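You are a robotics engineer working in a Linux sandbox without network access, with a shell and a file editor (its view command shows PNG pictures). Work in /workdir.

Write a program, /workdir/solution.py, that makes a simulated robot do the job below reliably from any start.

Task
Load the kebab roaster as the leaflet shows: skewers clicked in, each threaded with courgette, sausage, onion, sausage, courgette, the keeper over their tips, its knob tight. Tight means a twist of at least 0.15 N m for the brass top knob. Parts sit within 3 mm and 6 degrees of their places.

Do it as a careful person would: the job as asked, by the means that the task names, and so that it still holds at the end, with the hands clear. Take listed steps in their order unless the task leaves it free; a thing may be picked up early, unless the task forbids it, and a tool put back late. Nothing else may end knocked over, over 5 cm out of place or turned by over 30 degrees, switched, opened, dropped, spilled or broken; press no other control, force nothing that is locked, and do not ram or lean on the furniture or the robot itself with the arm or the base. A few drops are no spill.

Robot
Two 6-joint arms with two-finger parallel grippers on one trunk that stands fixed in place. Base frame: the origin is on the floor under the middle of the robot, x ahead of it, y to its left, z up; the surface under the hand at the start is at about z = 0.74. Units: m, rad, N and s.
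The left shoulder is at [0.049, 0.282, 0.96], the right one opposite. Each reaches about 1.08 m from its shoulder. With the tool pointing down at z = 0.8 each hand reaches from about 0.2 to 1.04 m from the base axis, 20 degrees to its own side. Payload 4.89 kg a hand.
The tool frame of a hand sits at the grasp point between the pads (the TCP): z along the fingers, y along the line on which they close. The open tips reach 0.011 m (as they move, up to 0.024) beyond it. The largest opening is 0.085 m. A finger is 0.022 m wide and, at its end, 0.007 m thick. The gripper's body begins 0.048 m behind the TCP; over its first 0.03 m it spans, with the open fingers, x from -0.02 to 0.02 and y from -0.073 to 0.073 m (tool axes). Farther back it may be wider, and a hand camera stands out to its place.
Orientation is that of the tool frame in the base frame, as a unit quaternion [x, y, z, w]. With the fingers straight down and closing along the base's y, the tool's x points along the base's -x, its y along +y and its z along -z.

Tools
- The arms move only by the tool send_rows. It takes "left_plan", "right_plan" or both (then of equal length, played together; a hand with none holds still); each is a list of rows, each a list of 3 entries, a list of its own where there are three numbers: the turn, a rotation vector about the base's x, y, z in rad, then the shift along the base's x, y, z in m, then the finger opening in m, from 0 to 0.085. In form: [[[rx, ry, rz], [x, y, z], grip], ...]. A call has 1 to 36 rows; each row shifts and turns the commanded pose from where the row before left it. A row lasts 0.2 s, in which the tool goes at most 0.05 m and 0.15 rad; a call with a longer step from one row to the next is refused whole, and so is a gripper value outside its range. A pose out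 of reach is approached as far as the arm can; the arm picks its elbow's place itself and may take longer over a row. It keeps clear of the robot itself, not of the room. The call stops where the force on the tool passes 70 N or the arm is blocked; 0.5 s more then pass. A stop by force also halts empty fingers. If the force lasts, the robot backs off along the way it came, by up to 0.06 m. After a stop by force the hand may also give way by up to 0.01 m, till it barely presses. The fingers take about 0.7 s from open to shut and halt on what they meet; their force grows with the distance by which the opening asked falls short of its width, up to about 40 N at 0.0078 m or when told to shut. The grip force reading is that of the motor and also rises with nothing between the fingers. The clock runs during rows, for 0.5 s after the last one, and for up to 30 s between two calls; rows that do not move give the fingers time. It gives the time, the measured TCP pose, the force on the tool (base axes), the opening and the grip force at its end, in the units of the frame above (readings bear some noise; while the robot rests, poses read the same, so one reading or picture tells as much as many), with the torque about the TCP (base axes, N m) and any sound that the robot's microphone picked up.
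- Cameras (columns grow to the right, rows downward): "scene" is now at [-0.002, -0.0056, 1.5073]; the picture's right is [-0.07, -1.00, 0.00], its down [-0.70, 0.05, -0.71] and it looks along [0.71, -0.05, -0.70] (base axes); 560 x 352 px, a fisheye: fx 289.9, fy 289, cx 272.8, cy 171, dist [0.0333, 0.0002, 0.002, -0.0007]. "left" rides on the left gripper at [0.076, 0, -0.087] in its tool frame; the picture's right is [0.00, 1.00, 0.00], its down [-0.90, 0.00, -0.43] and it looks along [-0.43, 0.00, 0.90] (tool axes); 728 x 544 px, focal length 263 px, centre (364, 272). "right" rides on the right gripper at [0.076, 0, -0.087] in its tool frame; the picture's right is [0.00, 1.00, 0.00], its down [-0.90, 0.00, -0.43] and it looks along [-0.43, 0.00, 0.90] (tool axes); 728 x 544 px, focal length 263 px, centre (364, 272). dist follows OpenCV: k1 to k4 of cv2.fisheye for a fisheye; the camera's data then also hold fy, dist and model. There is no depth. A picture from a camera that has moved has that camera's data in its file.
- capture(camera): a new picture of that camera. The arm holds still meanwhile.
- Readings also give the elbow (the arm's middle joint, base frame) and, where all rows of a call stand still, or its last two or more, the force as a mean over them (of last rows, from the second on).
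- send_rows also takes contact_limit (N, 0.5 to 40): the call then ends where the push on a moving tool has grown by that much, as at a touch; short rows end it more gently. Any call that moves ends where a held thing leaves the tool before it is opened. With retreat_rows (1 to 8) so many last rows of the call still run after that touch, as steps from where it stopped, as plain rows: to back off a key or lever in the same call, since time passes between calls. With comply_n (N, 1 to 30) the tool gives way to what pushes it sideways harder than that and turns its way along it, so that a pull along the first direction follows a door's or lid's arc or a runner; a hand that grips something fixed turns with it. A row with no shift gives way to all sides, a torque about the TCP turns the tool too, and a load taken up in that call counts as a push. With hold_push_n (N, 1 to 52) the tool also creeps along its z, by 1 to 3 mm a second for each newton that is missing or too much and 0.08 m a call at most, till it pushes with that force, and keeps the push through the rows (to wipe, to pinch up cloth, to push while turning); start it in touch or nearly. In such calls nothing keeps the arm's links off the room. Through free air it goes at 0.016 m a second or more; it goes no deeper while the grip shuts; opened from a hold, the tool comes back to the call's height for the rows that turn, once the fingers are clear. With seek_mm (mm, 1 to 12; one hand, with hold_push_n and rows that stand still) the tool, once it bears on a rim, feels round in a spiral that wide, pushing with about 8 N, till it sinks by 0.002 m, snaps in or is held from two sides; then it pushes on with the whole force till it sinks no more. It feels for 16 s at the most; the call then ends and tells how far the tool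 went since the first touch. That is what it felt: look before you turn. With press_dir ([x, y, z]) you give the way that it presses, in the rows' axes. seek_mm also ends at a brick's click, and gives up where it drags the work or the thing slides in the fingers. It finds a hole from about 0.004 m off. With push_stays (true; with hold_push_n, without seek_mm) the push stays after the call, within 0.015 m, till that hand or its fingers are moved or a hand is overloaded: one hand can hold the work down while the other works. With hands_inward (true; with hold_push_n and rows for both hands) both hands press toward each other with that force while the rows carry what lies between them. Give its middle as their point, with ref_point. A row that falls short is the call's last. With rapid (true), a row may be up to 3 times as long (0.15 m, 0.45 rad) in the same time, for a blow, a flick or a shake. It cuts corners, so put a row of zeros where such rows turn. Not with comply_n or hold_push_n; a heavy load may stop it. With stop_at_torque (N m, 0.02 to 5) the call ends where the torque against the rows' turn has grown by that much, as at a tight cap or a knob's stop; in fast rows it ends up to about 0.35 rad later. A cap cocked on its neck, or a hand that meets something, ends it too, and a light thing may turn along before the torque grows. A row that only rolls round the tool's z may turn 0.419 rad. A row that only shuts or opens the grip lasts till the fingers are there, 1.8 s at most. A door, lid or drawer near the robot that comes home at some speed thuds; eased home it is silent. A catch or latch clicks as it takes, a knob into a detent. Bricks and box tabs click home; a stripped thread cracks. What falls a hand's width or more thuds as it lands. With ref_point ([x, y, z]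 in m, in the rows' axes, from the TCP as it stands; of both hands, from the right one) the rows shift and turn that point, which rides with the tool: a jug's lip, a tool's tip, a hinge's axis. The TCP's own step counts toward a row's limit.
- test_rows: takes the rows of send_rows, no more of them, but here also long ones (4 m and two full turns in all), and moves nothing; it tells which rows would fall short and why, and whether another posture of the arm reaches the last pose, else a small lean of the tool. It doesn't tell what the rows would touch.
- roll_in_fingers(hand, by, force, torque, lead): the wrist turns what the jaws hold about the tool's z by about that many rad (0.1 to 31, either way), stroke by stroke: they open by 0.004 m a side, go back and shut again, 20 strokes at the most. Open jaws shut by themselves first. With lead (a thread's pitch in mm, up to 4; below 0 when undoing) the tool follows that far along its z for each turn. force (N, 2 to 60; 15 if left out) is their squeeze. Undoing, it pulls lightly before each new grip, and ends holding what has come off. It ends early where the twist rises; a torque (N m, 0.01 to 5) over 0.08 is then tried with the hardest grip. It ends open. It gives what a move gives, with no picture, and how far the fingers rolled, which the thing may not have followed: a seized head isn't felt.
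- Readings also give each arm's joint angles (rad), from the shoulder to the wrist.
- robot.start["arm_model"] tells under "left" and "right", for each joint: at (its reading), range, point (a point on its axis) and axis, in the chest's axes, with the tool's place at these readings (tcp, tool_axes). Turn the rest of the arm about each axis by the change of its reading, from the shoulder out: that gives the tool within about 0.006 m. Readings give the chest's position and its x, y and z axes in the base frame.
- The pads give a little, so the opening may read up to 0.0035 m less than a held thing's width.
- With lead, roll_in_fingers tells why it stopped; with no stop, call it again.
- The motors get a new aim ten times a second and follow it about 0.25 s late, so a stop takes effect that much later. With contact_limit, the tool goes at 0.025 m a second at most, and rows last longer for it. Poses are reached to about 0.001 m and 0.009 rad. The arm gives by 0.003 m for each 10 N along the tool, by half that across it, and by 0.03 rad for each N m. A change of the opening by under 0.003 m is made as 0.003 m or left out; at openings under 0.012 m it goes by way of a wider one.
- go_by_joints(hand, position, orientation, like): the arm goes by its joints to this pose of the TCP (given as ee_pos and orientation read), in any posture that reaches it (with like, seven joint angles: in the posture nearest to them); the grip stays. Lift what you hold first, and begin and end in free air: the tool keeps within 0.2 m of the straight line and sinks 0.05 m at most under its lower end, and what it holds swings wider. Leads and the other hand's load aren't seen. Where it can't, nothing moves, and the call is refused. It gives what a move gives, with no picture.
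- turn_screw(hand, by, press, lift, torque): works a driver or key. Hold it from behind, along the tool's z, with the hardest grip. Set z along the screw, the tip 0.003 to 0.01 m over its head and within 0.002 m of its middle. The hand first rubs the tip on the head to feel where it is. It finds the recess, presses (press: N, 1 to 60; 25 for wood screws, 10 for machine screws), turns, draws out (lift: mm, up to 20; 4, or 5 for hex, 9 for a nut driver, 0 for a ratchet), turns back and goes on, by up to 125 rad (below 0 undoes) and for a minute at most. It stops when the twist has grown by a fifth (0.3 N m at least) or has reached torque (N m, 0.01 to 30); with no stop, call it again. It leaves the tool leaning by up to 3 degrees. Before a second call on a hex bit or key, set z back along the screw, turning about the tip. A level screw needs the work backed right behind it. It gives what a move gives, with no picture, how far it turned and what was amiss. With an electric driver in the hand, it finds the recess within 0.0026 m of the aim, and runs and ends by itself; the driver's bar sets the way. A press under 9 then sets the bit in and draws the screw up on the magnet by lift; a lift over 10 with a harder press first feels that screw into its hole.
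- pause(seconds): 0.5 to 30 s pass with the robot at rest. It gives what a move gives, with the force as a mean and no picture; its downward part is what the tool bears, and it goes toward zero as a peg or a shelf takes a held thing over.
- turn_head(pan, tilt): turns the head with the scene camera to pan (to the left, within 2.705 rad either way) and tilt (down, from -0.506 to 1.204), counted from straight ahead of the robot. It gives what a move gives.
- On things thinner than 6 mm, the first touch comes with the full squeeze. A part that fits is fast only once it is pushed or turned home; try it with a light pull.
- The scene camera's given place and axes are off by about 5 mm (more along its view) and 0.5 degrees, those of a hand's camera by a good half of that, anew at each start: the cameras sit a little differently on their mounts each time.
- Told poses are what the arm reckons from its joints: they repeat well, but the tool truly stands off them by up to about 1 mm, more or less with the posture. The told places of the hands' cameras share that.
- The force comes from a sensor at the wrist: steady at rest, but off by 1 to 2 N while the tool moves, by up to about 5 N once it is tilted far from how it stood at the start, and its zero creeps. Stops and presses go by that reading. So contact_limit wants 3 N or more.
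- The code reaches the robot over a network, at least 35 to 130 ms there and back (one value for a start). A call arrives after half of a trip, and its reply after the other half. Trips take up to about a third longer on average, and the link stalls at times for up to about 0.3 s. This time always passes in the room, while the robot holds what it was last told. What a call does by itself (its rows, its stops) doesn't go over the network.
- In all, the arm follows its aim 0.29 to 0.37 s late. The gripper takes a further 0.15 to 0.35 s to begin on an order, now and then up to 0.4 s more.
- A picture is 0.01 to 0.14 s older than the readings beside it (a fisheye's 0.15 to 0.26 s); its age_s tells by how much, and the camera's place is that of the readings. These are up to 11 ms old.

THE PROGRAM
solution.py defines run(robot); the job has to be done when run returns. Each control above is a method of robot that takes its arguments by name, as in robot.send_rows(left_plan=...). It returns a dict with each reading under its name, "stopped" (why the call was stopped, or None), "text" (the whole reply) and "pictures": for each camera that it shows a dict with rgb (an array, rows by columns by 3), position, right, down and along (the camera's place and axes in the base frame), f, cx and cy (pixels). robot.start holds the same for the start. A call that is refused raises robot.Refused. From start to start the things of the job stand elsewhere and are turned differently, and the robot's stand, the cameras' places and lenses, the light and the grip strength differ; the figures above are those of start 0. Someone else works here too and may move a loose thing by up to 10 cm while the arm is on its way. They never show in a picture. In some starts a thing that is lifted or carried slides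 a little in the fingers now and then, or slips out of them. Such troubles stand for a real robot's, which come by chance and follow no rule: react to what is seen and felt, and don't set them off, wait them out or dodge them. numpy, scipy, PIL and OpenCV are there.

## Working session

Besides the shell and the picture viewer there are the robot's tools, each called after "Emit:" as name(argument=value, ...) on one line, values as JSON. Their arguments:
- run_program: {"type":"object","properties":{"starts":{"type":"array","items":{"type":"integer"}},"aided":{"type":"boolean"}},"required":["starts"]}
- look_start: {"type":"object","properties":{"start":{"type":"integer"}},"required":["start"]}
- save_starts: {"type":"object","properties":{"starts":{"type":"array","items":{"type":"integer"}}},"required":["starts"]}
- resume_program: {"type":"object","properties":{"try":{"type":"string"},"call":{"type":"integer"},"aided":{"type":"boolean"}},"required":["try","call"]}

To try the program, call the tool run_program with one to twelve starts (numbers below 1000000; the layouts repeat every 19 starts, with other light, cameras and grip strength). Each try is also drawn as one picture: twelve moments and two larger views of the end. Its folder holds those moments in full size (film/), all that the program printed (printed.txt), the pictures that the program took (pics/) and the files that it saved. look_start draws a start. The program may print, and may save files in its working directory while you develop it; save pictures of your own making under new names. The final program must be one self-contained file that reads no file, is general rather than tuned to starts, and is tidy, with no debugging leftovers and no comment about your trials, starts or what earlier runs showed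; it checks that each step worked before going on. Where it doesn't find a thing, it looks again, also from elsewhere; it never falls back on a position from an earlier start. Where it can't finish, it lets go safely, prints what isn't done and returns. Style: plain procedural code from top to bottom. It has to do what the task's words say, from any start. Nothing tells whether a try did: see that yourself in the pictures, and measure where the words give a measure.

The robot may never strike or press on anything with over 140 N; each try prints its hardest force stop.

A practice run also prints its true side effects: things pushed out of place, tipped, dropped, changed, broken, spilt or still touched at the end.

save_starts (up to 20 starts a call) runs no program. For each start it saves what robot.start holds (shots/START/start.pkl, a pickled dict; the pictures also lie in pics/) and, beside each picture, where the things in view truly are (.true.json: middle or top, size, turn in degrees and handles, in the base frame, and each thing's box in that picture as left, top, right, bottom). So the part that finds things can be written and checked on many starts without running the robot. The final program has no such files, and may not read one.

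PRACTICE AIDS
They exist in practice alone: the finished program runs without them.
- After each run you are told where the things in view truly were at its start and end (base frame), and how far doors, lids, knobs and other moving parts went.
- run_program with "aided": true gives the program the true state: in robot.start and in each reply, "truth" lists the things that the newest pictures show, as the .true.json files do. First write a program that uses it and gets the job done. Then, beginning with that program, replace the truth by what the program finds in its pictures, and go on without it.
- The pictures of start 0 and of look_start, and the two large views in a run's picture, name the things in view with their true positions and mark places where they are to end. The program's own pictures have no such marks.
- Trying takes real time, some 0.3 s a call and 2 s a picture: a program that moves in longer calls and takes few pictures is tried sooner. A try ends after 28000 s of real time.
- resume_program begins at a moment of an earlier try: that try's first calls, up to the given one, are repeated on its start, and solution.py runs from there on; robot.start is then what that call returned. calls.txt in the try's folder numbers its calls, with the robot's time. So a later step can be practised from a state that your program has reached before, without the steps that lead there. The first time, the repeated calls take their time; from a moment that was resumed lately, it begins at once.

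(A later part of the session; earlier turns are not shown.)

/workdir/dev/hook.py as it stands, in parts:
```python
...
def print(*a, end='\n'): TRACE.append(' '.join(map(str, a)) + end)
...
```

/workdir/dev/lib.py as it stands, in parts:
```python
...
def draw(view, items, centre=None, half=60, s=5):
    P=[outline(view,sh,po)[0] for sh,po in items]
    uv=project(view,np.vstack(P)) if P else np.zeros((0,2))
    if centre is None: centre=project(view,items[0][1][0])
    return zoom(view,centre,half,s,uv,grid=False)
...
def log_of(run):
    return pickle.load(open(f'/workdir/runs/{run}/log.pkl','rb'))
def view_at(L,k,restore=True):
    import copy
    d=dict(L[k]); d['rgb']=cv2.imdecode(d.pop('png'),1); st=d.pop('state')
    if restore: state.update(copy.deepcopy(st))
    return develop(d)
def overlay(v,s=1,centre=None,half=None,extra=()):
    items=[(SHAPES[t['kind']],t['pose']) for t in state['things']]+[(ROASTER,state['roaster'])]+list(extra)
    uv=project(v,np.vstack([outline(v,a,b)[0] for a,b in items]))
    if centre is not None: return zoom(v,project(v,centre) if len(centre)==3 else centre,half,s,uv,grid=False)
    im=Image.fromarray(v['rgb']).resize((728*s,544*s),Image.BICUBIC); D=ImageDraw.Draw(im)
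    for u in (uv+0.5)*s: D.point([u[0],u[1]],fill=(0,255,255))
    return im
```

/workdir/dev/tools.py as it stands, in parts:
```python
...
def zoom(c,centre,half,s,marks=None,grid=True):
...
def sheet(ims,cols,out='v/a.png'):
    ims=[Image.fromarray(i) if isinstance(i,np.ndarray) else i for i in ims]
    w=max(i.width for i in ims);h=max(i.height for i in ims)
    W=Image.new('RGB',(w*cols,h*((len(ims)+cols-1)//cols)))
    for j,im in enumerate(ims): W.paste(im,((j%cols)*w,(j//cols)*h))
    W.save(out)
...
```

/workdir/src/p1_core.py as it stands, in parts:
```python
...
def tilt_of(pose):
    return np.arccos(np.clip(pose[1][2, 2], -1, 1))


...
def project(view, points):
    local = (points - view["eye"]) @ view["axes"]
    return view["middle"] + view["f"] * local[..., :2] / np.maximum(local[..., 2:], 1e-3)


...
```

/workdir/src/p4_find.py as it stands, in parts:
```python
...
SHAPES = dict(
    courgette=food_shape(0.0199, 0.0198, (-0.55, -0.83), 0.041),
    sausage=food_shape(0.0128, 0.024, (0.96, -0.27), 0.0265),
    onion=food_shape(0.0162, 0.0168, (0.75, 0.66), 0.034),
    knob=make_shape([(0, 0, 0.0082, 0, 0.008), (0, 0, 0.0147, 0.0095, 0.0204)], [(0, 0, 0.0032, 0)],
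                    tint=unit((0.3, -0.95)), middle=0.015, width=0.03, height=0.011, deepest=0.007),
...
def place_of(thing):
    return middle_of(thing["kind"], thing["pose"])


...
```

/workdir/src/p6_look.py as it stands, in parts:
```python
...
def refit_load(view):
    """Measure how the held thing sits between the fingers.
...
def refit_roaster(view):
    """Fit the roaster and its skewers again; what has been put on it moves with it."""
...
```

```bash
cd /workdir && cat src/p2_fit.py dev/hook.py dev/tr.py dev/lib.py dev/exp.py dev/build.py
```

```text
# ---------------------------------------------------------------- shapes and their outlines

def ring(x, y, radius, z, spacing=0.0025):
    """Points round a level circle, each with its outward direction."""
    angles = np.linspace(0, 2 * np.pi, int(np.clip(2 * np.pi * radius / spacing, 10, 90)), endpoint=False)
    out = np.column_stack([np.cos(angles), np.sin(angles), 0 * angles])
    return np.hstack([[x, y, z] + radius * out, out])


def make_shape(cylinders=(), rings=(), lines=(), **more):
    """A shape from upright cylinders (x, y, radius, low, high), rings (x, y, radius, z) and straight lines."""
    none = [np.zeros((0, 6))]
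    circles = np.vstack(none + [ring(*r) for r in [*rings, *[(*c[:3], z) for c in cylinders for z in c[3:]]]])
    edges = [np.hstack([circles[:, :3], np.cross(UP, circles[:, 3:])])]
    for a, b in np.reshape(lines, (-1, 2, 3)):
        edges.append(np.linspace([*a, *unit(b - a)], [*b, *unit(b - a)], int(np.clip(np.linalg.norm(b - a) / 0.002, 3, 50))))
    flanks = [(x, y, z, side * radius) for x, y, radius, low, high in cylinders for side in (-1, 1)
              for z in np.linspace(low, high, int(np.clip((high - low) / 0.003, 0, 30)) + 2)[1:-1]]
    walls = np.vstack(none + [ring(x, y, radius, z, 0.005) for x, y, radius, low, high in cylinders
                              for z in np.linspace(low + 0.0015, high - 0.0015, int((high - low) / 0.007) + 2)])
    halo = np.vstack(none + [ring(x, y, radius + 0.0025, z, 0.004) for x, y, radius, low, high in cylinders
                             for z in np.linspace(low - 0.0025, high + 0.0025, 4)])
    boxes = [[x - radius, y - radius, low, x + radius, y + radius, high] for x, y, radius, low, high in cylinders]
    return dict(edges=np.vstack(edges), flanks=np.reshape(flanks, (-1, 4)), solids=np.reshape(cylinders, (-1, 5)),
                boxes=np.reshape(boxes, (-1, 2, 3)), walls=walls, halo=halo[:, :3], skin=np.vstack([*edges, walls])[:, :3], **more)


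def skin(shape, pose):
    """Points all over the shape's surface."""
    return pose[0] + shape["skin"] @ pose[1].T


def behind(view, points, shape, pose):
    """Which points the shape hides."""
    points = (points - pose[0]) @ pose[1]
    rays = (view["eye"] - pose[0]) @ pose[1] - points + 1e-9
    x, y, radius, low, high = shape["solids"].T[..., None]
    sunk = shape.get("sunk", 0) + 2e-4
    enter, leave = np.sort([(z - points[:, 2]) / rays[:, 2] for z in (low + sunk, high - sunk)], 0).clip(0, 1)
    dx, dy = points[:, 0] - x, points[:, 1] - y
    t = np.clip(-(dx * rays[:, 0] + dy * rays[:, 1]) / (rays[:, :2] ** 2).sum(1), enter, leave)
    return ((leave > enter) & (np.hypot(dx + t * rays[:, 0], dy + t * rays[:, 1]) < radius - 1e-5)).any(0)


def visible(view, points, blockers):
    seen = in_sight(view, points)
    for blocker in blockers:
        seen &= ~behind(view, points, *blocker)
    return seen


def outline(view, shape, pose, others=()):
    """The shape's visible edges: their points and their normals in the picture, which shrink as an edge is seen end on."""
    middles, radii = shape["flanks"][:, :3], shape["flanks"][:, 3:]
    toward = ((view["eye"] - pose[0]) @ pose[1] - middles) * [1, 1, 0]
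    k = np.clip(radii / np.linalg.norm(toward, axis=1, keepdims=True), -1, 1)
    toward = unit(toward)
    flanks = middles + radii * (k * toward + np.sqrt(1 - k * k) * toward[:, [1, 0, 2]] * [-1, 1, 0])
    points = pose[0] + np.vstack([shape["edges"][:, :3], flanks]) @ pose[1].T
    tangents = np.vstack([shape["edges"][:, 3:], np.tile(UP, (len(flanks), 1))]) @ pose[1].T
    seen = visible(view, points, [(shape, pose), *others]) | shape.get("of_hand", False)
    points, tangents = points[seen], tangents[seen]
    along = unit(project(view, points + 1e-4 * tangents) - project(view, points))
    breadth = (1 - (unit(points - view["eye"]) * tangents).sum(1, keepdims=True) ** 2).clip(1e-6) ** 0.25
    return points, along[:, ::-1] * [1, -1] * breadth


def visible_walls(view, shape, pose, others=()):
    """Points on the shape's walls that face the camera."""
    points, out = pose[0] + shape["walls"][:, :3] @ pose[1].T, shape["walls"][:, 3:] @ pose[1].T
    facing = (unit(view["eye"] - points) * out).sum(1) > 0.3
    return points[facing & visible(view, points, [(shape, pose), *others])]


def edge_terms(view, points, normals, reach):
    """For each point of an outline: pixels to the nearest edge, its weight, and pixels gained per metre moved."""
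    steps, normals = np.arange(-reach - 1, reach + 1.01, 0.5), unit(normals)
    line = project(view, points)[:, None] + steps[:, None] * normals[:, None]
    profile = sum(sample(view["image"], line + k * normals[:, None, ::-1] * [1, -1], cv2.INTER_CUBIC)
                  for k in (-1, 0, 1)) / 3
    slope = np.linalg.norm(profile[:, 2:] - profile[:, :-2], axis=2)
    before, here, after = slope[:, :-2], slope[:, 1:-1], slope[:, 2:]
    strength = (here >= before) * (here >= after) * here ** 2 / (here ** 2 + view["grain"] ** 2)
    best = np.arange(len(points)), (strength * here ** 0.3 * np.exp(-0.5 * (steps[2:-2] / reach) ** 2)).argmax(1)
    offsets = steps[2:-2][best[1]] + 0.25 * ((before - after) / np.minimum(before - 2 * here + after, -1e-6))[best]
    local = (points - view["eye"]) @ view["axes"]
    gains = np.column_stack([normals, -(normals * local[:, :2]).sum(1) / local[:, 2]]) * view["f"] / local[:, 2:]
    return offsets.clip(-reach, reach), strength[best], gains @ view["axes"].T


def robust_step(J, offsets, weights, x, sigma, reach):
    """The change of the parameters x that best explains the offsets, with x held to zero by sigma."""
    scale, step = max(reach / 3, 0.4), np.zeros(len(x))
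    for _ in range(6):
        w = weights / (scale ** 2 + (offsets - J @ step) ** 2) / 4
        step = np.linalg.solve(J.T @ (J * w[:, None]) + np.diag(1 / sigma ** 2), J.T @ (w * offsets) - x / sigma ** 2)
    return step


def fit_pose(views, shape, pose, sigma, reaches=(4, 3, 2, 1.5), others=(), axes=np.eye(3), pivot=0.0):
    """The pose that lays the outline on the edges.

    sigma tells how far the point at the height pivot may shift along the axes, and the shape turn about them.
    """
    x, now, start = np.zeros(6), pose, pose[0] + pivot * pose[1][:, 2]
    for reach in reaches:
        terms = []
        for view in views:
            points, normals = outline(view, shape, now, others)
            if len(points):
                offsets, weights, gains = edge_terms(view, points, normals, reach)
                levers = points - start - axes @ x[:3]
                terms.append((np.hstack([gains @ axes, np.cross(levers, gains) @ axes]), offsets, weights))
        if terms:
            x = x + robust_step(*map(np.concatenate, zip(*terms)), x, np.array(sigma) + 1e-7, reach)
            R = turn(axes @ x[3:]) @ pose[1]
            now = start + axes @ x[:3] - pivot * R[:, 2], R
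    return now


def edge_scores(views, shape, pose, others=(), shifts=np.zeros((1, 3))):
    """The share of the outline that edges in the pictures bear out, for each shift of the shape."""
    total, count = np.zeros(len(shifts)), 10
    for view in views:
        points, normals = outline(view, shape, pose, others)
        if len(points):
            u, v = normals.T
            field = sample(view["field"], project(view, points + shifts[:, None]))
            total += field[..., 0] @ (u * u - v * v) + field[..., 1] @ (2 * u * v)
            # Half of the measure is the same however the shape is turned, so a pose gains by explaining more edges.
            unblocked = visible(view, pose[0] + shape["edges"][:, :3] @ pose[1].T, others)
            count += 0.5 * (normals ** 2).sum() + 0.3 * unblocked.mean() * (len(shape["edges"]) + len(shape["flanks"]))
    return total / count


def tint_scores(views, shape, pose, others, shifts):
    """How cleanly the shape's tint sets its walls off from what is round it, for each shift of the shape."""
    total, count = np.zeros(len(shifts)), 3
    for view in views:
        walls, halo = visible_walls(view, shape, pose, others), pose[0] + shape["halo"] @ pose[1].T
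        halo = halo[visible(view, halo, others) & ~behind(view, halo + 0.05 * unit(halo - view["eye"]), dict(shape, sunk=-0.001), pose)]
        if len(walls) and len(halo):
            inner, outer = (sample(view["tints"], project(view, part + shifts[:, None])) @ shape["tint"] for part in (walls, halo))
            step = inner.mean(1) - outer.mean(1)
            total += len(walls) * step / np.sqrt(step ** 2 + 3 * (inner.var(1) + outer.var(1)) + 0.08 ** 2)
            count += len(walls)
    return total / count


def scores(views, shape, pose, others=(), shifts=np.zeros((1, 3))):
    """How well the pictures bear out the shape at the pose (1 at best), for each shift of it."""
    ways = [edge_scores, tint_scores] if "tint" in shape else [edge_scores]
    return np.mean([way(views, shape, pose, others, shifts) for way in ways], axis=0)


def best_shift(views, shape, pose, half, cell, others=(), resting=False):
    """The best score within a level square round the pose, and the pose that has it."""
    shifts = plan_grid((0, 0), (half + 1e-6, half + 1e-6), cell, 0).reshape(-1, 3)
    if resting:
        points = skin(shape, pose)[::2] + shifts[:, None]
        shifts[:, 2] = (ground(points) - points[..., 2]).max(1)
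    found = scores(views, shape, pose, others, shifts)
    return found.max(), shifted(pose, shifts[found.argmax()])


# ======== development hooks
import pickle, traceback, copy, sys, time, base64
np.set_printoptions(precision=4, suppress=True, linewidth=200)
LOG, SNAPS, CALLS = [], {}, [0]
RESUME = None
T_MAX, MISHAPS = 2000, 6
TRACE, _print = [], print
def print(*a, end='\n'): TRACE.append(' '.join(map(str, a)) + end)
def now(): return '[%3d %5.0fs v%d]' % (CALLS[0], state['reply']['time_s'], len(LOG) - 1)
def desc(pose):
    y, l = yaw_and_lean(pose[1]); return '(%.4f %.4f %.4f yaw %.0f lean %.0f)' % (*pose[0], np.degrees(y), np.degrees(np.linalg.norm(l)))
def mm(v): return np.round(1000 * np.asarray(v), 1)
def snap(): return copy.deepcopy({k: v for k, v in state.items() if k not in ('robot', 'reply')})
class Proxy:
    def __init__(self, robot): self._r = robot; self.start = robot.start; self.Refused = robot.Refused
    def __getattr__(self, name):
        def call(**kw):
            CALLS[0] += 1
            if state.get('reply') and state['reply']['time_s'] > T_MAX or LAST.get('mishaps', 0) > MISHAPS: raise SystemError('dev limit')
            r = getattr(self._r, name)(**kw)
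            heard = [l for l in r['text'].splitlines() if l.startswith('heard')]
            hand = state.get('hand') or 'left'
            if name == 'roll_in_fingers': kw = dict(rolled=r['fingers rolled'])
            if name == 'roll_in_fingers' or r.get('stopped') or heard or 'out of reach' in r['text'] or 'seek_mm' in kw:
                print('   [%3d]' % CALLS[0], name, {k: v for k, v in kw.items() if 'plan' not in k}, str(r.get('stopped'))[:130], heard, 'REACH' if 'out of reach' in r['text'] else '',
                      'z %.4f' % r[hand + '_ee_pos'][2], 'F', r[hand + '_wrist_force'])
            return r
        return call
_look = look
def look(hand):
    v = _look(hand)
    f = sys._getframe(1); names = []
    while f and len(names) < 4: names.append(f.f_code.co_name); f = f.f_back
    d = {k: v[k] for k in ('hand', 'tool', 'opening', 'f', 'middle', 'eye', 'axes')}
    d['png'] = cv2.imencode('.png', v['rgb'])[1]; d['tag'] = '<'.join(names); d['time'] = state['reply']['time_s']
    d['read'] = read_pose(hand); d['id'] = len(LOG); v['id'] = len(LOG); d['state'] = snap(); d['call'] = CALLS[0]
    LOG.append(d)
    return v
def traced(name, before=None, after=None):
    inner = globals()[name]
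    def outer(*a, **kw):
        memo = before(*a, **kw) if before else None
        out = inner(*a, **kw)
        if after: after(memo, out, *a, **kw)
        return out
    globals()[name] = outer
LAST = {}
traced('scores', after=lambda m, out, *a, **kw: LAST.update(score=out.max()))
traced('edge_scores', after=lambda m, out, *a, **kw: LAST.update(edge=max(LAST.get('edge', 0), out.max()), last=out.max()))
def _b(kind, berths):
    SNAPS[CALLS[0]] = (snap(), kind, copy.deepcopy(berths)); print(now(), 'CARRY', kind, len(berths), 'cpu %.0f' % time.process_time())
traced('carry_one', _b)
traced('pick_up', lambda hand, thing, hold, play: print(now(), ' pick', hand, desc(compose(thing['pose'], invert(hold))), 'tilt %.0f' % np.degrees(tilt_of(thing['pose'])), 'play', play),
       lambda m, o, hand, *a: print(now(), ' held open %.4f grip %.1f' % (opening(hand), state['reply'][hand + '_grip_force']), 'F', force(hand)))
def _a(m, out, views, thing):
    d = place_of(thing) - m
    if not out or np.linalg.norm(d) > 0.0015 or LAST['last'] < 0.4: print(now(), '   refit', thing['kind'], place_of(thing).round(3), out, 'edge %.2f' % LAST['last'], 'moved', mm(d))
traced('refit', lambda views, thing: place_of(thing), _a)
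def _a(m, out, view):
    k = state['load']['kind']; h = state['hold']
    print(now(), '   load', 'edge %.2f' % LAST['edge'], 'slid', mm(middle_of(k, h) - middle_of(k, m)), 'turned', np.degrees(Rotation.from_matrix(h[1] @ m[1].T).as_rotvec()).round(1), end='')
    if 'line_up' not in LOG[-1]['tag']: print()
traced('refit_load', lambda view: (LAST.update(edge=0), state['hold'])[1], _a)
traced('refit_roaster', lambda view: state['roaster'], lambda m, o, view: print(' | roaster %.2f' % LAST['score'], mm(state['roaster'][0] - m[0])[:2]))
traced('lower_in', after=lambda m, o, hand, berth, spin: print(now(), ' lowered', desc(tool_pose(hand)), 'foot %.4f' % foot_height(hand), 'F', force(hand)))
traced('is_in_place', after=lambda m, out, views, thing: print(now(), ' in place', thing['kind'], out, '%.2f' % LAST['score']))
traced('inspect', after=lambda m, o, thing: print(now(), ' inspected', thing['kind'], place_of(thing), 'tilt %.0f' % np.degrees(tilt_of(thing['pose']))))
traced('set_down', lambda *a: print(now(), ' set down'))
traced('recover', lambda *a: (LAST.update(mishaps=LAST.get('mishaps', 0) + 1), print(now(), 'RECOVER')))
traced('lose', lambda thing: print(now(), '  lost', thing['kind'], place_of(thing)))
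traced('find_things', lambda views: list(state['things']), lambda m, o, views: print(now(), '  found', [(t['kind'], place_of(t).round(3).tolist(), round(np.degrees(tilt_of(t['pose'])))) for t in state['things'] if not any(t is u for u in m)] if m else '', 'missing', {k: missing(k) for k in NEEDED if missing(k)}))
traced('survey', after=lambda *a: print(now(), 'roaster', state['roaster'][0], 'offset', mm(state['offset']['left'])))
_run = run
def run(robot):
    try:
        if RESUME:
            call, (saved, kind, berths), index = pickle.loads(base64.b64decode(RESUME))
            begin(Proxy(robot)); state.update(saved); CALLS[0] = call
            todo = list(steps())[index:]; todo[0] = (kind, [b['place'] for b in berths], *todo[0][2:])
            globals().update(steps=lambda: todo, survey=lambda: None, begin=lambda r: None, park_both=lambda: None)
        _run(Proxy(robot))
    except Exception:
        print(traceback.format_exc()[-900:])
    finally:
        print(now(), 'END cpu %.0f' % time.process_time())
        pickle.dump((LOG, SNAPS), open('log.pkl', 'wb'))
        open('trace.txt', 'w').write(''.join(TRACE)); _print(''.join(l for l in TRACE if l[:1] not in '[ ' or ' END ' in l)[-700:])
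"""tr.py RUN [from to]: anomalies of a trace, or the lines between two calls"""
import sys,re
lines=[l.rstrip() for l in open(f'/workdir/runs/{sys.argv[1]}/trace.txt') if l.strip()]
def short(l):
    l=re.sub(r"stopped in row (\d+) \(\w+ hand\): ",r"row \1: ",l); l=l.replace("the force on the tool changed by as much as was asked","CONTACT")
    l=re.sub(r"; the commanded pose[^\[]*"," ",l); return re.sub(r' +',' ',l)[:230]
if len(sys.argv)>2:
    c=0
    for l in lines:
        m=re.match(r'\s*\[\s*(\d+)',l); c=int(m[1]) if m else c
        if int(sys.argv[2])<=c<=int(sys.argv[3]): print(short(l))
else:
    for l in lines:
        if re.search(r'CARRY|lowered|held open| pick |roaster \[|snap|missing \{\}$' ,l) and 'found [(' not in l: continue
        m=re.search(r'load edge (\S+) slid \[(.*?)\] turned \[(.*?)\]',l)
        if m:
            s=max(abs(float(x)) for x in m[2].split()); t=[abs(float(x)) for x in m[3].split()]
            if float(m[1])>0.33 and s<1.5 and max(t[:2])<4: continue
        m=re.search(r'in place \w+ True (\S+)',l)
        if m and float(m[1])>0.3: continue
        m=re.search(r'refit .* True edge (\S+) moved \[(.*?)\]',l)
        if m and float(m[1])>0.33 and max(abs(float(x)) for x in m[2].split())<3.5: continue
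        print(short(l))
import sys, pickle, glob, json, time
sys.path.insert(0,'/workdir/dev')
from tools import zoom, sheet
from PIL import Image, ImageDraw
for _f in sorted(glob.glob('/workdir/src/p*.py')): exec(compile(open(_f).read(),_f,'exec'))
np.set_printoptions(precision=4, suppress=True, linewidth=200)
def views_of(run):
    L,keep=pickle.load(open(f'/workdir/runs/{run}/log.pkl','rb'))
    out=[]
    for d in L:
        d=dict(d); d['rgb']=cv2.imdecode(d.pop('png'),1); out.append(develop(d))
    return out,keep
def truth(i):
    T={}
    for c in ['scene','left','right']:
        for t in json.load(open(f'/workdir/shots/{i%19}/pics/000_{c}.true.json'))['things']: T[(t['name'],tuple(t['centre']))]=t
    return list(T.values())
ROUGH={0:(0.7804,-0.07),1:(.694,-.024),2:(.734,.08),3:(.682,-.116),4:(.826,-.06),8:(.742,.068),13:(.79,-.108),14:(.786,.072),17:(.73,.088)}
def draw(view, items, centre=None, half=60, s=5):
    P=[outline(view,sh,po)[0] for sh,po in items]
    uv=project(view,np.vstack(P)) if P else np.zeros((0,2))
    if centre is None: centre=project(view,items[0][1][0])
    return zoom(view,centre,half,s,uv,grid=False)
def dim_step(make, d, items, reach=1.5, free=None):
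    """items: (view, pose). one Gauss-Newton step on the dimensions d"""
    global in_sight, behind
    d=np.array(d,float); free=range(len(d)) if free is None else free
    sh=make(d); alts=[]
    for k in free:
        for e in (1e-7,-1e-7):
            y=d.copy(); y[k]+=e; a=make(y)
            if len(a['points'])==len(sh['points']) and len(a['flanks'])==len(sh['flanks']): break
        alts.append((a,e))
    T=[]; a0,b0=in_sight,behind
    for v,pose in items:
        P,N=outline(v,sh,pose)
        if not len(P): continue
        in_sight=lambda v,p:np.ones(len(p),bool); behind=lambda v,p,*a:np.zeros(len(p),bool)
        A=outline(v,sh,pose)[0]; idx=np.array([np.abs(A-p).sum(1).argmin() for p in P])
        D=[(outline(v,a,pose)[0][idx]-P)/e for a,e in alts]
        in_sight,behind=a0,b0
        o,w,g=edge_terms(v,P,N,reach)
        T.append((np.stack([(x*g).sum(1) for x in D],1),o,w))
    J,o,w=map(np.concatenate,zip(*T))
    st=robust_step(J,o,w,np.zeros(J.shape[1]),np.full(J.shape[1],0.002),reach)
    d[list(free)]+=st
    return d, np.sqrt(np.average(np.minimum(o**2,1),weights=w))
def calibrated(i):
    cal=pickle.load(open('/workdir/dev/cal.pkl','rb'))
    V=views_of(f'008_start{i}')[0]
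    return [mounted(v,cal[i,v['hand']][0]) for v in V], cal[i,'left'][1]
SETS=(1,2,3,4,8,13,14,17)
def rect(v,C,z=0.752,half=(0.3,0.56),cell=0.0016):
    g=plan_grid(C,half,cell,z)[::-1,::-1]
    im=sample(v['rgb'],project(v,g)); im[~in_sight(v,g.reshape(-1,3)).reshape(g.shape[:2])]=0
    return im
def log_of(run):
    return pickle.load(open(f'/workdir/runs/{run}/log.pkl','rb'))
def view_at(L,k,restore=True):
    import copy
    d=dict(L[k]); d['rgb']=cv2.imdecode(d.pop('png'),1); st=d.pop('state')
    if restore: state.update(copy.deepcopy(st))
    return develop(d)
def overlay(v,s=1,centre=None,half=None,extra=()):
    items=[(SHAPES[t['kind']],t['pose']) for t in state['things']]+[(ROASTER,state['roaster'])]+list(extra)
    uv=project(v,np.vstack([outline(v,a,b)[0] for a,b in items]))
    if centre is not None: return zoom(v,project(v,centre) if len(centre)==3 else centre,half,s,uv,grid=False)
    im=Image.fromarray(v['rgb']).resize((728*s,544*s),Image.BICUBIC); D=ImageDraw.Draw(im)
    for u in (uv+0.5)*s: D.point([u[0],u[1]],fill=(0,255,255))
    return im
"""exp.py RUN VIEW file : resume at the capture of a logged view and run experiment()"""
import sys, glob, pickle, base64
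src=''.join(open(f).read() for f in sorted(glob.glob('/workdir/src/p*.py')))
hook=open('/workdir/dev/hook.py').read()
L,S=pickle.load(open(f'/workdir/runs/{sys.argv[1]}/log.pkl','rb')); d=L[int(sys.argv[2])]
src+=hook+'\n'+open(sys.argv[3]).read()+'''
def _run(robot):
    call, saved = pickle.loads(base64.b64decode(%r))
    begin(robot); state.update(saved); CALLS[0] = call
    experiment()
'''%base64.b64encode(pickle.dumps((d['call'],d['state'])))
open('/workdir/solution.py','w').write(src); compile(src,'s','exec'); print('resume at call',d['call'])
"""build.py [final | RUN CALL]"""
import sys, glob, pickle, base64
src=''.join(open(f).read() for f in sorted(glob.glob('/workdir/src/p*.py')))
if sys.argv[1:]!=['final']:
    hook=open('/workdir/dev/hook.py').read()
    if len(sys.argv)>2:
        L,S=pickle.load(open(f'/workdir/runs/{sys.argv[1]}/log.pkl','rb')); c=int(sys.argv[2])
        done=sum(t['fitted'] for t in S[c][0]['things']); index=done//3 if done<18 else done-12
        hook=hook.replace('RESUME = None','RESUME = %r'%base64.b64encode(pickle.dumps((c,S[c],index))))
    src+=hook
open('/workdir/solution.py','w').write(src); compile(src,'s','exec'); print(len(src.splitlines()),'lines')
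```

```bash
cd /workdir && python3 dev/tr.py 021_start42 486 537; python3 dev/tr.py 021_start42 320 335;  python3 dev/tr.py 021_start42 455 472; ls; ls runs 2>/dev/null | tail
```

```text
[488 935s v115] in place keeper True 0.59
[488 935s v115] CARRY knob 1 cpu 160
[495 948s v118] inspected knob [ 0.6291 -0.0689 0.7681] tilt 31
[495 948s v118] pick right (0.6287 -0.0772 0.7821 yaw -60 lean 31) tilt 31 play 0.02
[504 966s v120] held open 0.0308 grip 36.7 F [1.5 0. 0.3]
[507 970s v121] load edge 0.44 slid [ 0.1 -0.2 0.1] turned [ 0. 0. -0.] | roaster 0.88 [ 0.2 -0. ]
 [511] send_rows {'contact_limit': 4} row 8: CONTACT [] z 0.9532 F [0.8, 1.0, 0.6]
[511 976s v121] lowered (0.8300 -0.0692 0.9538 yaw -1 lean 0) foot 0.1709 F [0.8 1. 0.6]
 [512] send_rows {'hold_push_n': 8, 'seek_mm': 5, 'press_dir': [0, 0, -1]} row 2: it sank and bears again, or is held from two sides [] z 0.9466 F [0.9, -0.6, 1.2]
 [514] send_rows {} None ['heard: thud'] z 0.9459 F [0.0, 0.6, 1.3]
 [516] roll_in_fingers {'rolled': 0.0} the jaws are shut, and hold nothing [] z 0.9428 F [0.7, -0.6, -0.2]
Trying again: the knob left its stud.
[516 986s v121] RECOVER
[524 1001s v124] refit knob [ 0.83 -0.069 0.923] False edge -0.04 moved [0. 0. 0.]
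[524 1001s v124] lost knob [ 0.8299 -0.069 0.9226]
[524 1001s v124] found [] missing {'knob': 1}
[530 1022s v127] found [('knob', [0.847, -0.083, 0.774], 91)] missing {}
[530 1022s v127] CARRY knob 1 cpu 179
[536 1037s v130] inspected knob [ 0.8467 -0.0824 0.7752] tilt 93
Trying again: no knob can be gripped.
[536 1037s v130] RECOVER
[325 634s v77] held open 0.0253 grip 9.9 F [ 0.5 -0.5 0.9]
 [327] send_rows {} row 7: the held thing left the tool [] z 0.8657 F [0.3, 0.7, -0.1]
Trying again: the hand was stopped on its way.
[327 638s v77] RECOVER
[335 650s v80] found [('sausage', [0.897, -0.27, 0.763], 0)] missing {}
[335 650s v80] CARRY sausage 2 cpu 110
[335 650s v80] pick right (0.8989 -0.2712 0.7796 yaw -45 lean 8) tilt 0 play 0.02
[463 893s v108] held open 0.0220 grip 36.6 F [ 0.4 -0.2 -0.1]
 [464] send_rows {} row 2: the held thing left the tool [] z 0.8233 F [0.1, -0.1, -0.9]
Trying again: the hand was stopped as it rose.
[464 895s v108] RECOVER
[472 909s v111] found [('keeper', [0.87, 0.22, 0.76], 0)] missing {}
[472 909s v111] CARRY keeper 1 cpu 157
[472 909s v111] pick left (0.8668 0.2204 0.7806 yaw -0 lean 8) tilt 0 play 0.02
dev
pics
runs
shots
solution.py
src
start0
v
020_start27
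020_start33
021_start21
021_start22
021_start24
021_start25
021_start26
021_start28
021_start29
021_start42
```

```bash
cd /workdir && for r in 020_start20 020_start27 020_start33 021_start21 021_start22 021_start24 021_start25 021_start26 021_start28 021_start29; do echo == $r; grep -A14 'CARRY knob' runs/$r/trace.txt | grep -v '^$' | grep -E 'pick|load|lowered|seek|CONTACT|changed|roll' | sed 's/stopped in row//; s/the force on the tool changed by as much as was asked/CONTACT/; s/; the commanded pose[^\[]*/ /' | cut -c1-190 | head -6; done; ls runs/021_start42 runs/021_start42/film
```

```text
== 020_start20
[443   844s v105]  pick left (0.4390 -0.2485 0.7670 yaw -3 lean 45) tilt 90 play 0.02
[454   891s v108]  pick right (0.4446 -0.2433 0.7744 yaw 0 lean 34) tilt 91 play 0.02
[464   923s v111]    load edge 0.61 slid [-0.1  0.  -0. ] turned [ 0.  -0.   0.1]
[474   941s v114]  pick right (0.5083 -0.0064 0.7820 yaw -0 lean 0) tilt 0 play 0.02
[484   959s v117]    load edge 0.39 slid [ 0.1 -0.   0. ] turned [ 0.  0. -0.] | roaster 0.83 [ 0.  -0.2]
[489   966s v117]  lowered (0.6803 -0.0201 0.9459 yaw 1 lean 1) foot 0.1636 F [ 1.6 -0.6 -0.9]
== 020_start27
[514  1052s v122]  pick right (0.5140 -0.2804 0.7765 yaw 15 lean 0) tilt 0 play 0.02
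[524  1072s v125]    load edge 0.44 slid [ 0.  0. -0.] turned [-0. -0.  0.] | roaster 0.86 [0.4 0. ]
   [527] send_rows {'contact_limit': 4}  8 (right hand): CONTACT []  z 0.9543 F [0.4, 0.0, -0.9]
[527  1076s v125]  lowered (0.7316 0.0811 0.9545 yaw -0 lean 0) foot 0.1680 F [ 0.4  0.  -0.9]
   [528] send_rows {'hold_push_n': 8, 'seek_mm': 5, 'press_dir': [0, 0, -1]}  2 (right hand): it sank and bears again, or is held from two sides []  z 0.9488 F [0.4, -0.4, 0.0]
   [535] roll_in_fingers {'rolled': 17.802} None []  z 0.9420 F [-0.3, -0.5, -1.7]
== 020_start33
[557  1062s v132]  pick right (0.9419 -0.1892 0.7662 yaw 15 lean 41) tilt 179 play 0.02
[569  1091s v135]    load edge 0.47 slid [-0.2 -0.  -0. ] turned [-0.   0.   0.1]
[579  1109s v138]  pick left (0.6135 0.0001 0.7834 yaw -51 lean 22) tilt 62 play 0.02
[591  1161s v141]    load edge 0.56 slid [0.1 0.  1.4] turned [ -0.  -11.5  -0. ]
[601  1179s v144]  pick left (0.6126 0.0033 0.7824 yaw 0 lean 0) tilt 0 play 0.02
[611  1196s v147]    load edge 0.39 slid [-0.1 -0.  -0. ] turned [-0. -0.  0.] | roaster 0.84 [0.2 0.1]
== 021_start21
[489   919s v117]  pick right (0.6256 -0.0889 0.7830 yaw -0 lean 0) tilt 0 play 0.02
[499   935s v120]    load edge 0.36 slid [0.1 0.2 0.1] turned [ 0.  0. -0.] | roaster 0.82 [-0.3  0.4]
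[503   940s v120]  lowered (0.7301 0.0799 0.9482 yaw 1 lean 0) foot 0.1645 F [ 0.3 -0.2 -0.7]
   [504] send_rows {'hold_push_n': 8, 'seek_mm': 5, 'press_dir': [0, 0, -1]} None []  z 0.9445 F [8.0, 7.3, 6.8]
[507   962s v121]    load edge 0.40 slid [-0.5 -0.  -0.3] turned [-0. -0.  0.]
[525  1000s v127]  pick left (0.5614 -0.0056 0.7831 yaw -0 lean 0) tilt 0 play 0.02
== 021_start22
[514   936s v123]  pick right (0.7302 -0.3397 0.7825 yaw 30 lean 0) tilt 0 play 0.02
[524   952s v126]    load edge 0.46 slid [ 0.1 -0.1  0. ] turned [-0. -0.  0.] | roaster 0.85 [ 0.3 -0.3]
[528   957s v126]  lowered (0.6809 -0.1205 0.9475 yaw -0 lean 0) foot 0.1638 F [ 0.3  0.2 -0.5]
   [529] send_rows {'hold_push_n': 8, 'seek_mm': 5, 'press_dir': [0, 0, -1]}  2 (right hand): it sank and bears again, or is held from two sides []  z 0.9445 F [3.6, 2.3, -0.8]
   [535] roll_in_fingers {'rolled': 18.151} None []  z 0.9426 F [0.2, 0.4, 0.1]
   [536] roll_in_fingers {'rolled': 15.708} None []  z 0.9415 F [0.4, 0.0, -0.6]
== 021_start24
[482   926s v112]  pick right (0.7326 -0.2028 0.7828 yaw -0 lean 0) tilt 0 play 0.02
[492   944s v115]    load edge 0.37 slid [ 0.1 -0.   0.1] turned [ 0.  0. -0.] | roaster 0.85 [ 0.  -0.1]
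[498   952s v115]  lowered (0.7301 0.0293 0.9469 yaw 1 lean 1) foot 0.1638 F [-0.3 -0.2 -1.2]
   [499] send_rows {'hold_push_n': 8, 'seek_mm': 5, 'press_dir': [0, 0, -1]}  2 (right hand): it sank and bears again, or is held from two sides []  z 0.9440 F [1.0, 1.5, 0.2]
   [504] roll_in_fingers {'rolled': 17.977} None []  z 0.9415 F [-0.8, 0.0, -0.4]
   [505] roll_in_fingers {'rolled': 15.708} None []  z 0.9383 F [-0.4, 0.2, 0.2]
== 021_start25
[483   942s v117]  pick right (0.6512 -0.1605 0.7829 yaw 30 lean 0) tilt 0 play 0.02
[493   958s v120]    load edge 0.40 slid [-0.1  0.1 -0.1] turned [ 0. -0. -0.] | roaster 0.85 [0.1 0.4]
[497   964s v120]  lowered (0.6790 -0.0203 0.9481 yaw 0 lean 0) foot 0.1642 F [-0.4  1.3 -0.6]
   [498] send_rows {'hold_push_n': 8, 'seek_mm': 5, 'press_dir': [0, 0, -1]}  2 (right hand): it sank and bears again, or is held from two sides []  z 0.9442 F [0.0, 3.1, 0.7]
   [503] roll_in_fingers {'rolled': 17.977} None []  z 0.9414 F [0.0, 1.4, 0.1]
   [504] roll_in_fingers {'rolled': 15.708} None []  z 0.9390 F [-0.3, 1.5, -0.1]
== 021_start26
[449   878s v101]  pick right (0.8451 -0.2896 0.7825 yaw -0 lean 0) tilt 0 play 0.02
[459   897s v104]    load edge 0.43 slid [0.1 0.2 0.1] turned [ 0.1 -0.  -0. ] | roaster 0.77 [ 0.2 -0.1]
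[465   904s v104]  lowered (0.7799 0.0321 0.9476 yaw -91 lean 0) foot 0.1646 F [ 0.6  0.2 -1. ]
   [466] send_rows {'hold_push_n': 8, 'seek_mm': 5, 'press_dir': [0, 0, -1]}  2 (right hand): it sank and bears again, or is held from two sides []  z 0.9435 F [4.8, 2.8, -1.8]
   [473] roll_in_fingers {'rolled': 16.406} None []  z 0.9424 F [0.3, -0.1, -0.7]
   [474] roll_in_fingers {'rolled': 15.708} None []  z 0.9402 F [-0.1, 0.0, -0.6]
== 021_start28
[454   850s v104]  pick right (0.5727 -0.4883 0.7833 yaw -0 lean 0) tilt 0 play 0.02
[464   869s v107]    load edge 0.38 slid [-0.1 -0.  -0.1] turned [ 0.  0. -0.] | roaster 0.85 [0.2 0.3]
[468   875s v107]  lowered (0.7300 -0.0699 0.9470 yaw 0 lean 0) foot 0.1637 F [ 0.8 -0.3 -1.2]
   [469] send_rows {'hold_push_n': 8, 'seek_mm': 5, 'press_dir': [0, 0, -1]}  2 (right hand): it sank and bears again, or is held from two sides []  z 0.9445 F [3.7, 0.9, -1.4]
   [476] roll_in_fingers {'rolled': 17.977} None []  z 0.9430 F [0.8, -0.4, -0.4]
   [477] roll_in_fingers {'rolled': 15.708} None []  z 0.9416 F [1.1, -0.4, -0.4]
== 021_start29
[490   956s v119]  pick right (0.6971 -0.4335 0.7836 yaw -0 lean 0) tilt 0 play 0.02
[499   974s v122]    load edge 0.41 slid [0.  0.1 0. ] turned [-0. -0.  0.] | roaster 0.88 [-0.2  0.1]
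[503   979s v122]  lowered (0.7299 -0.0209 0.9473 yaw -0 lean 0) foot 0.1640 F [ 0.9  0.  -0.5]
   [504] send_rows {'hold_push_n': 8, 'seek_mm': 5, 'press_dir': [0, 0, -1]}  2 (right hand): it sank and bears again, or is held from two sides []  z 0.9441 F [2.1, 1.2, -1.0]
   [511] roll_in_fingers {'rolled': 17.977} None []  z 0.9420 F [1.0, -0.2, -0.1]
   [512] roll_in_fingers {'rolled': 15.708} None []  z 0.9402 F [0.9, -0.7, 0.2]
runs/021_start42:
calls.txt
film
film.png
log.pkl
pics
printed.txt
solution.py
trace.txt

runs/021_start42/film:
00_0s.png
01_36s.png
02_86s.png
03_126s.png
04_189s.png
05_275s.png
06_345s.png
07_490s.png
08_682s.png
09_854s.png
10_1001s.png
11_1158s.png
```

```bash
cd /workdir && cat > dev/t50.py <<'E'
from lib import *
L,S=log_of('021_start42')
ims=[]
for k in (116,117,118):
    v=view_at(L,118); d=view_at(L,k,False); 
    t=[t for t in L[119]['state']['things'] if t['kind']=='knob'][0]
    ims.append(draw(d,[(SHAPES['knob'],t['pose'])],project(d,place_of(t)),50,4))
v=view_at(L,121); ims.append(zoom(v,project(v,v['tool'][0]),100,2,np.zeros((0,2)),grid=False))
v=view_at(L,120); ims.append(zoom(v,project(v,v['tool'][0]),100,2,np.zeros((0,2)),grid=False))
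v=view_at(L,121); refit_load(v); refit_roaster(v); ims.append(overlay(v,2,v['tool'][0],100))
sheet(ims,3)
E
cd dev && cat tools.py && python3 t50.py
```

```text
import numpy as np, json, cv2
from PIL import Image, ImageDraw
np.set_printoptions(precision=4, suppress=True, linewidth=200)
def load(path):
    path=path.replace('.png','')
    d=json.load(open(path+'.json'))
    for k in ('position','right','down','along'): d[k]=np.array(d[k],float)
    d['rgb']=np.array(Image.open(path+'.png').convert('RGB'))
    return d
def proj(c,P):
    P=np.asarray(P,float)-c['position']; z=P@c['along']
    return np.stack([c['cx']+c['f']*(P@c['right'])/z, c['cy']+c['f']*(P@c['down'])/z],-1)
def ray(c,uv):
    uv=np.asarray(uv,float)
    d=c['along']+((uv[...,0:1]-c['cx'])/c['f'])*c['right']+((uv[...,1:2]-c['cy'])/c['f'])*c['down']
    return d/np.linalg.norm(d,axis=-1,keepdims=True)
def onz(c,uv,z):
    d=ray(c,uv); return c['position']+d*((z-c['position'][2])/d[...,2:3])
def tri(obs):
    A=np.zeros((3,3));b=np.zeros(3)
    for c,uv in obs:
        d=ray(c,uv);M=np.eye(3)-np.outer(d,d);A+=M;b+=M@c['position']
    P=np.linalg.solve(A,b)
    return P,[np.round(proj(c,P)-uv,1) for c,uv in obs]
def zoom(c,centre,half,s,marks=None,grid=True):
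    u,v=int(centre[0]),int(centre[1])
    im=Image.fromarray(c['rgb']).crop((u-half,v-half,u+half,v+half)).resize((2*half*s,2*half*s),Image.BICUBIC)
    D=ImageDraw.Draw(im)
    if grid:
        for k in range(((u-half)//10+1)*10,u+half,10): D.line([((k+.5-u+half)*s,0),((k+.5-u+half)*s,6)],fill=(255,0,0)); D.text(((k-u+half)*s-8,7),str(k),fill=(255,0,0))
        for k in range(((v-half)//10+1)*10,v+half,10): D.line([(0,(k+.5-v+half)*s),(6,(k+.5-v+half)*s)],fill=(255,0,0)); D.text((8,(k-v+half)*s-3),str(k),fill=(255,0,0))
    if marks is not None:
        for m in np.reshape(marks,(-1,2)):
            x,y=(m[0]+.5-u+half)*s,(m[1]+.5-v+half)*s; D.ellipse([x-1,y-1,x+1,y+1],fill=(0,255,255))
    return im
def sheet(ims,cols,out='v/a.png'):
    ims=[Image.fromarray(i) if isinstance(i,np.ndarray) else i for i in ims]
    w=max(i.width for i in ims);h=max(i.height for i in ims)
    W=Image.new('RGB',(w*cols,h*((len(ims)+cols-1)//cols)))
    for j,im in enumerate(ims): W.paste(im,((j%cols)*w,(j//cols)*h))
    W.save(out)
def circ(c,r,n=48):
    a=np.linspace(0,2*np.pi,n,endpoint=False); return np.asarray(c)+r*np.stack([np.cos(a),np.sin(a),0*a],1)Traceback (most recent call last):
  File "/workdir/dev/t50.py", line 11, in <module>
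    sheet(ims,3)
    ~~~~~^^^^^^^
  File "/workdir/dev/tools.py", line 41, in sheet
    W.save(out)
    ~~~~~~^^^^^
    fp = builtins.open(filename, "w+b")
FileNotFoundError: [Errno 2] No such file or directory: 'v/a.png'
```

```bash
cd /workdir && python3 dev/t50.py
```

```text
(no output)
```

View /workdir/v/a.png

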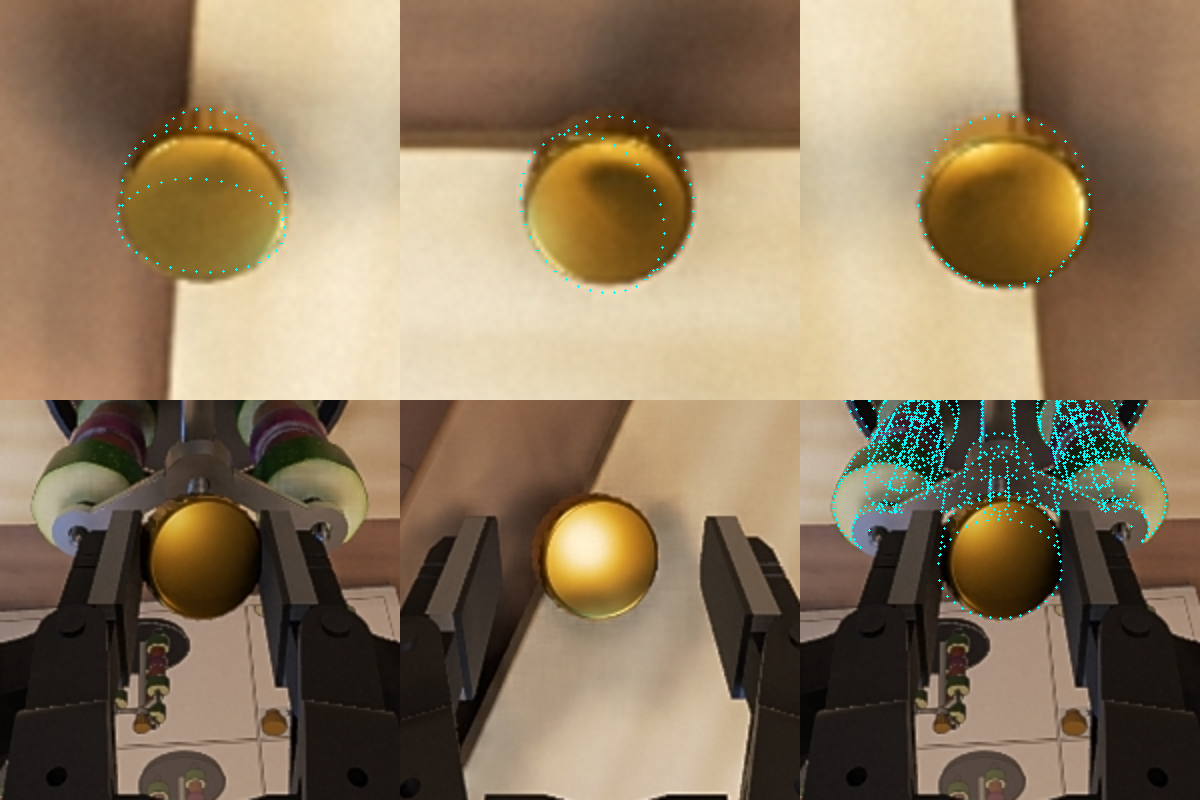

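```bash
cd /workdir && cat > dev/t51.py <<'E'
from lib import *
ims=[]
for run in ('020_start20','020_start33','021_start24','021_start42'):
    L,S=log_of(run)
    ks=[k for k,d in enumerate(L) if 'inspect' in d['tag'] and any(t['kind']=='keeper' and t['fitted'] for t in d['state']['things'])]
    for g in range(0,len(ks),3):
        last=ks[g+2]
        if last+1>=len(L): continue
        tt=[t for t in L[last+1]['state']['things'] if t['kind']=='knob']
        if not tt: continue
        t=tt[0]; print(run,ks[g:g+3],np.degrees(tilt_of(t['pose'])))
        for k in ks[g:g+3]:
            d=view_at(L,k)
            ims.append(draw(d,[(SHAPES['knob'],t['pose'])],project(d,place_of(t)),33,3))
sheet(ims,6)
E
python3 dev/t51.py
```

```text
020_start20 [103, 104, 105] 89.69655440682716
020_start20 [112, 113, 114] 0.1601581890837939
020_start33 [130, 131, 132] 179.34419820899154
020_start33 [136, 137, 138] 61.768463498003506
020_start33 [142, 143, 144] 0.16192712610134952
021_start24 [110, 111, 112] 0.1441038039863383
021_start42 [116, 117, 118] 30.713482585440502
021_start42 [128, 129, 130] 92.55974217499222
```

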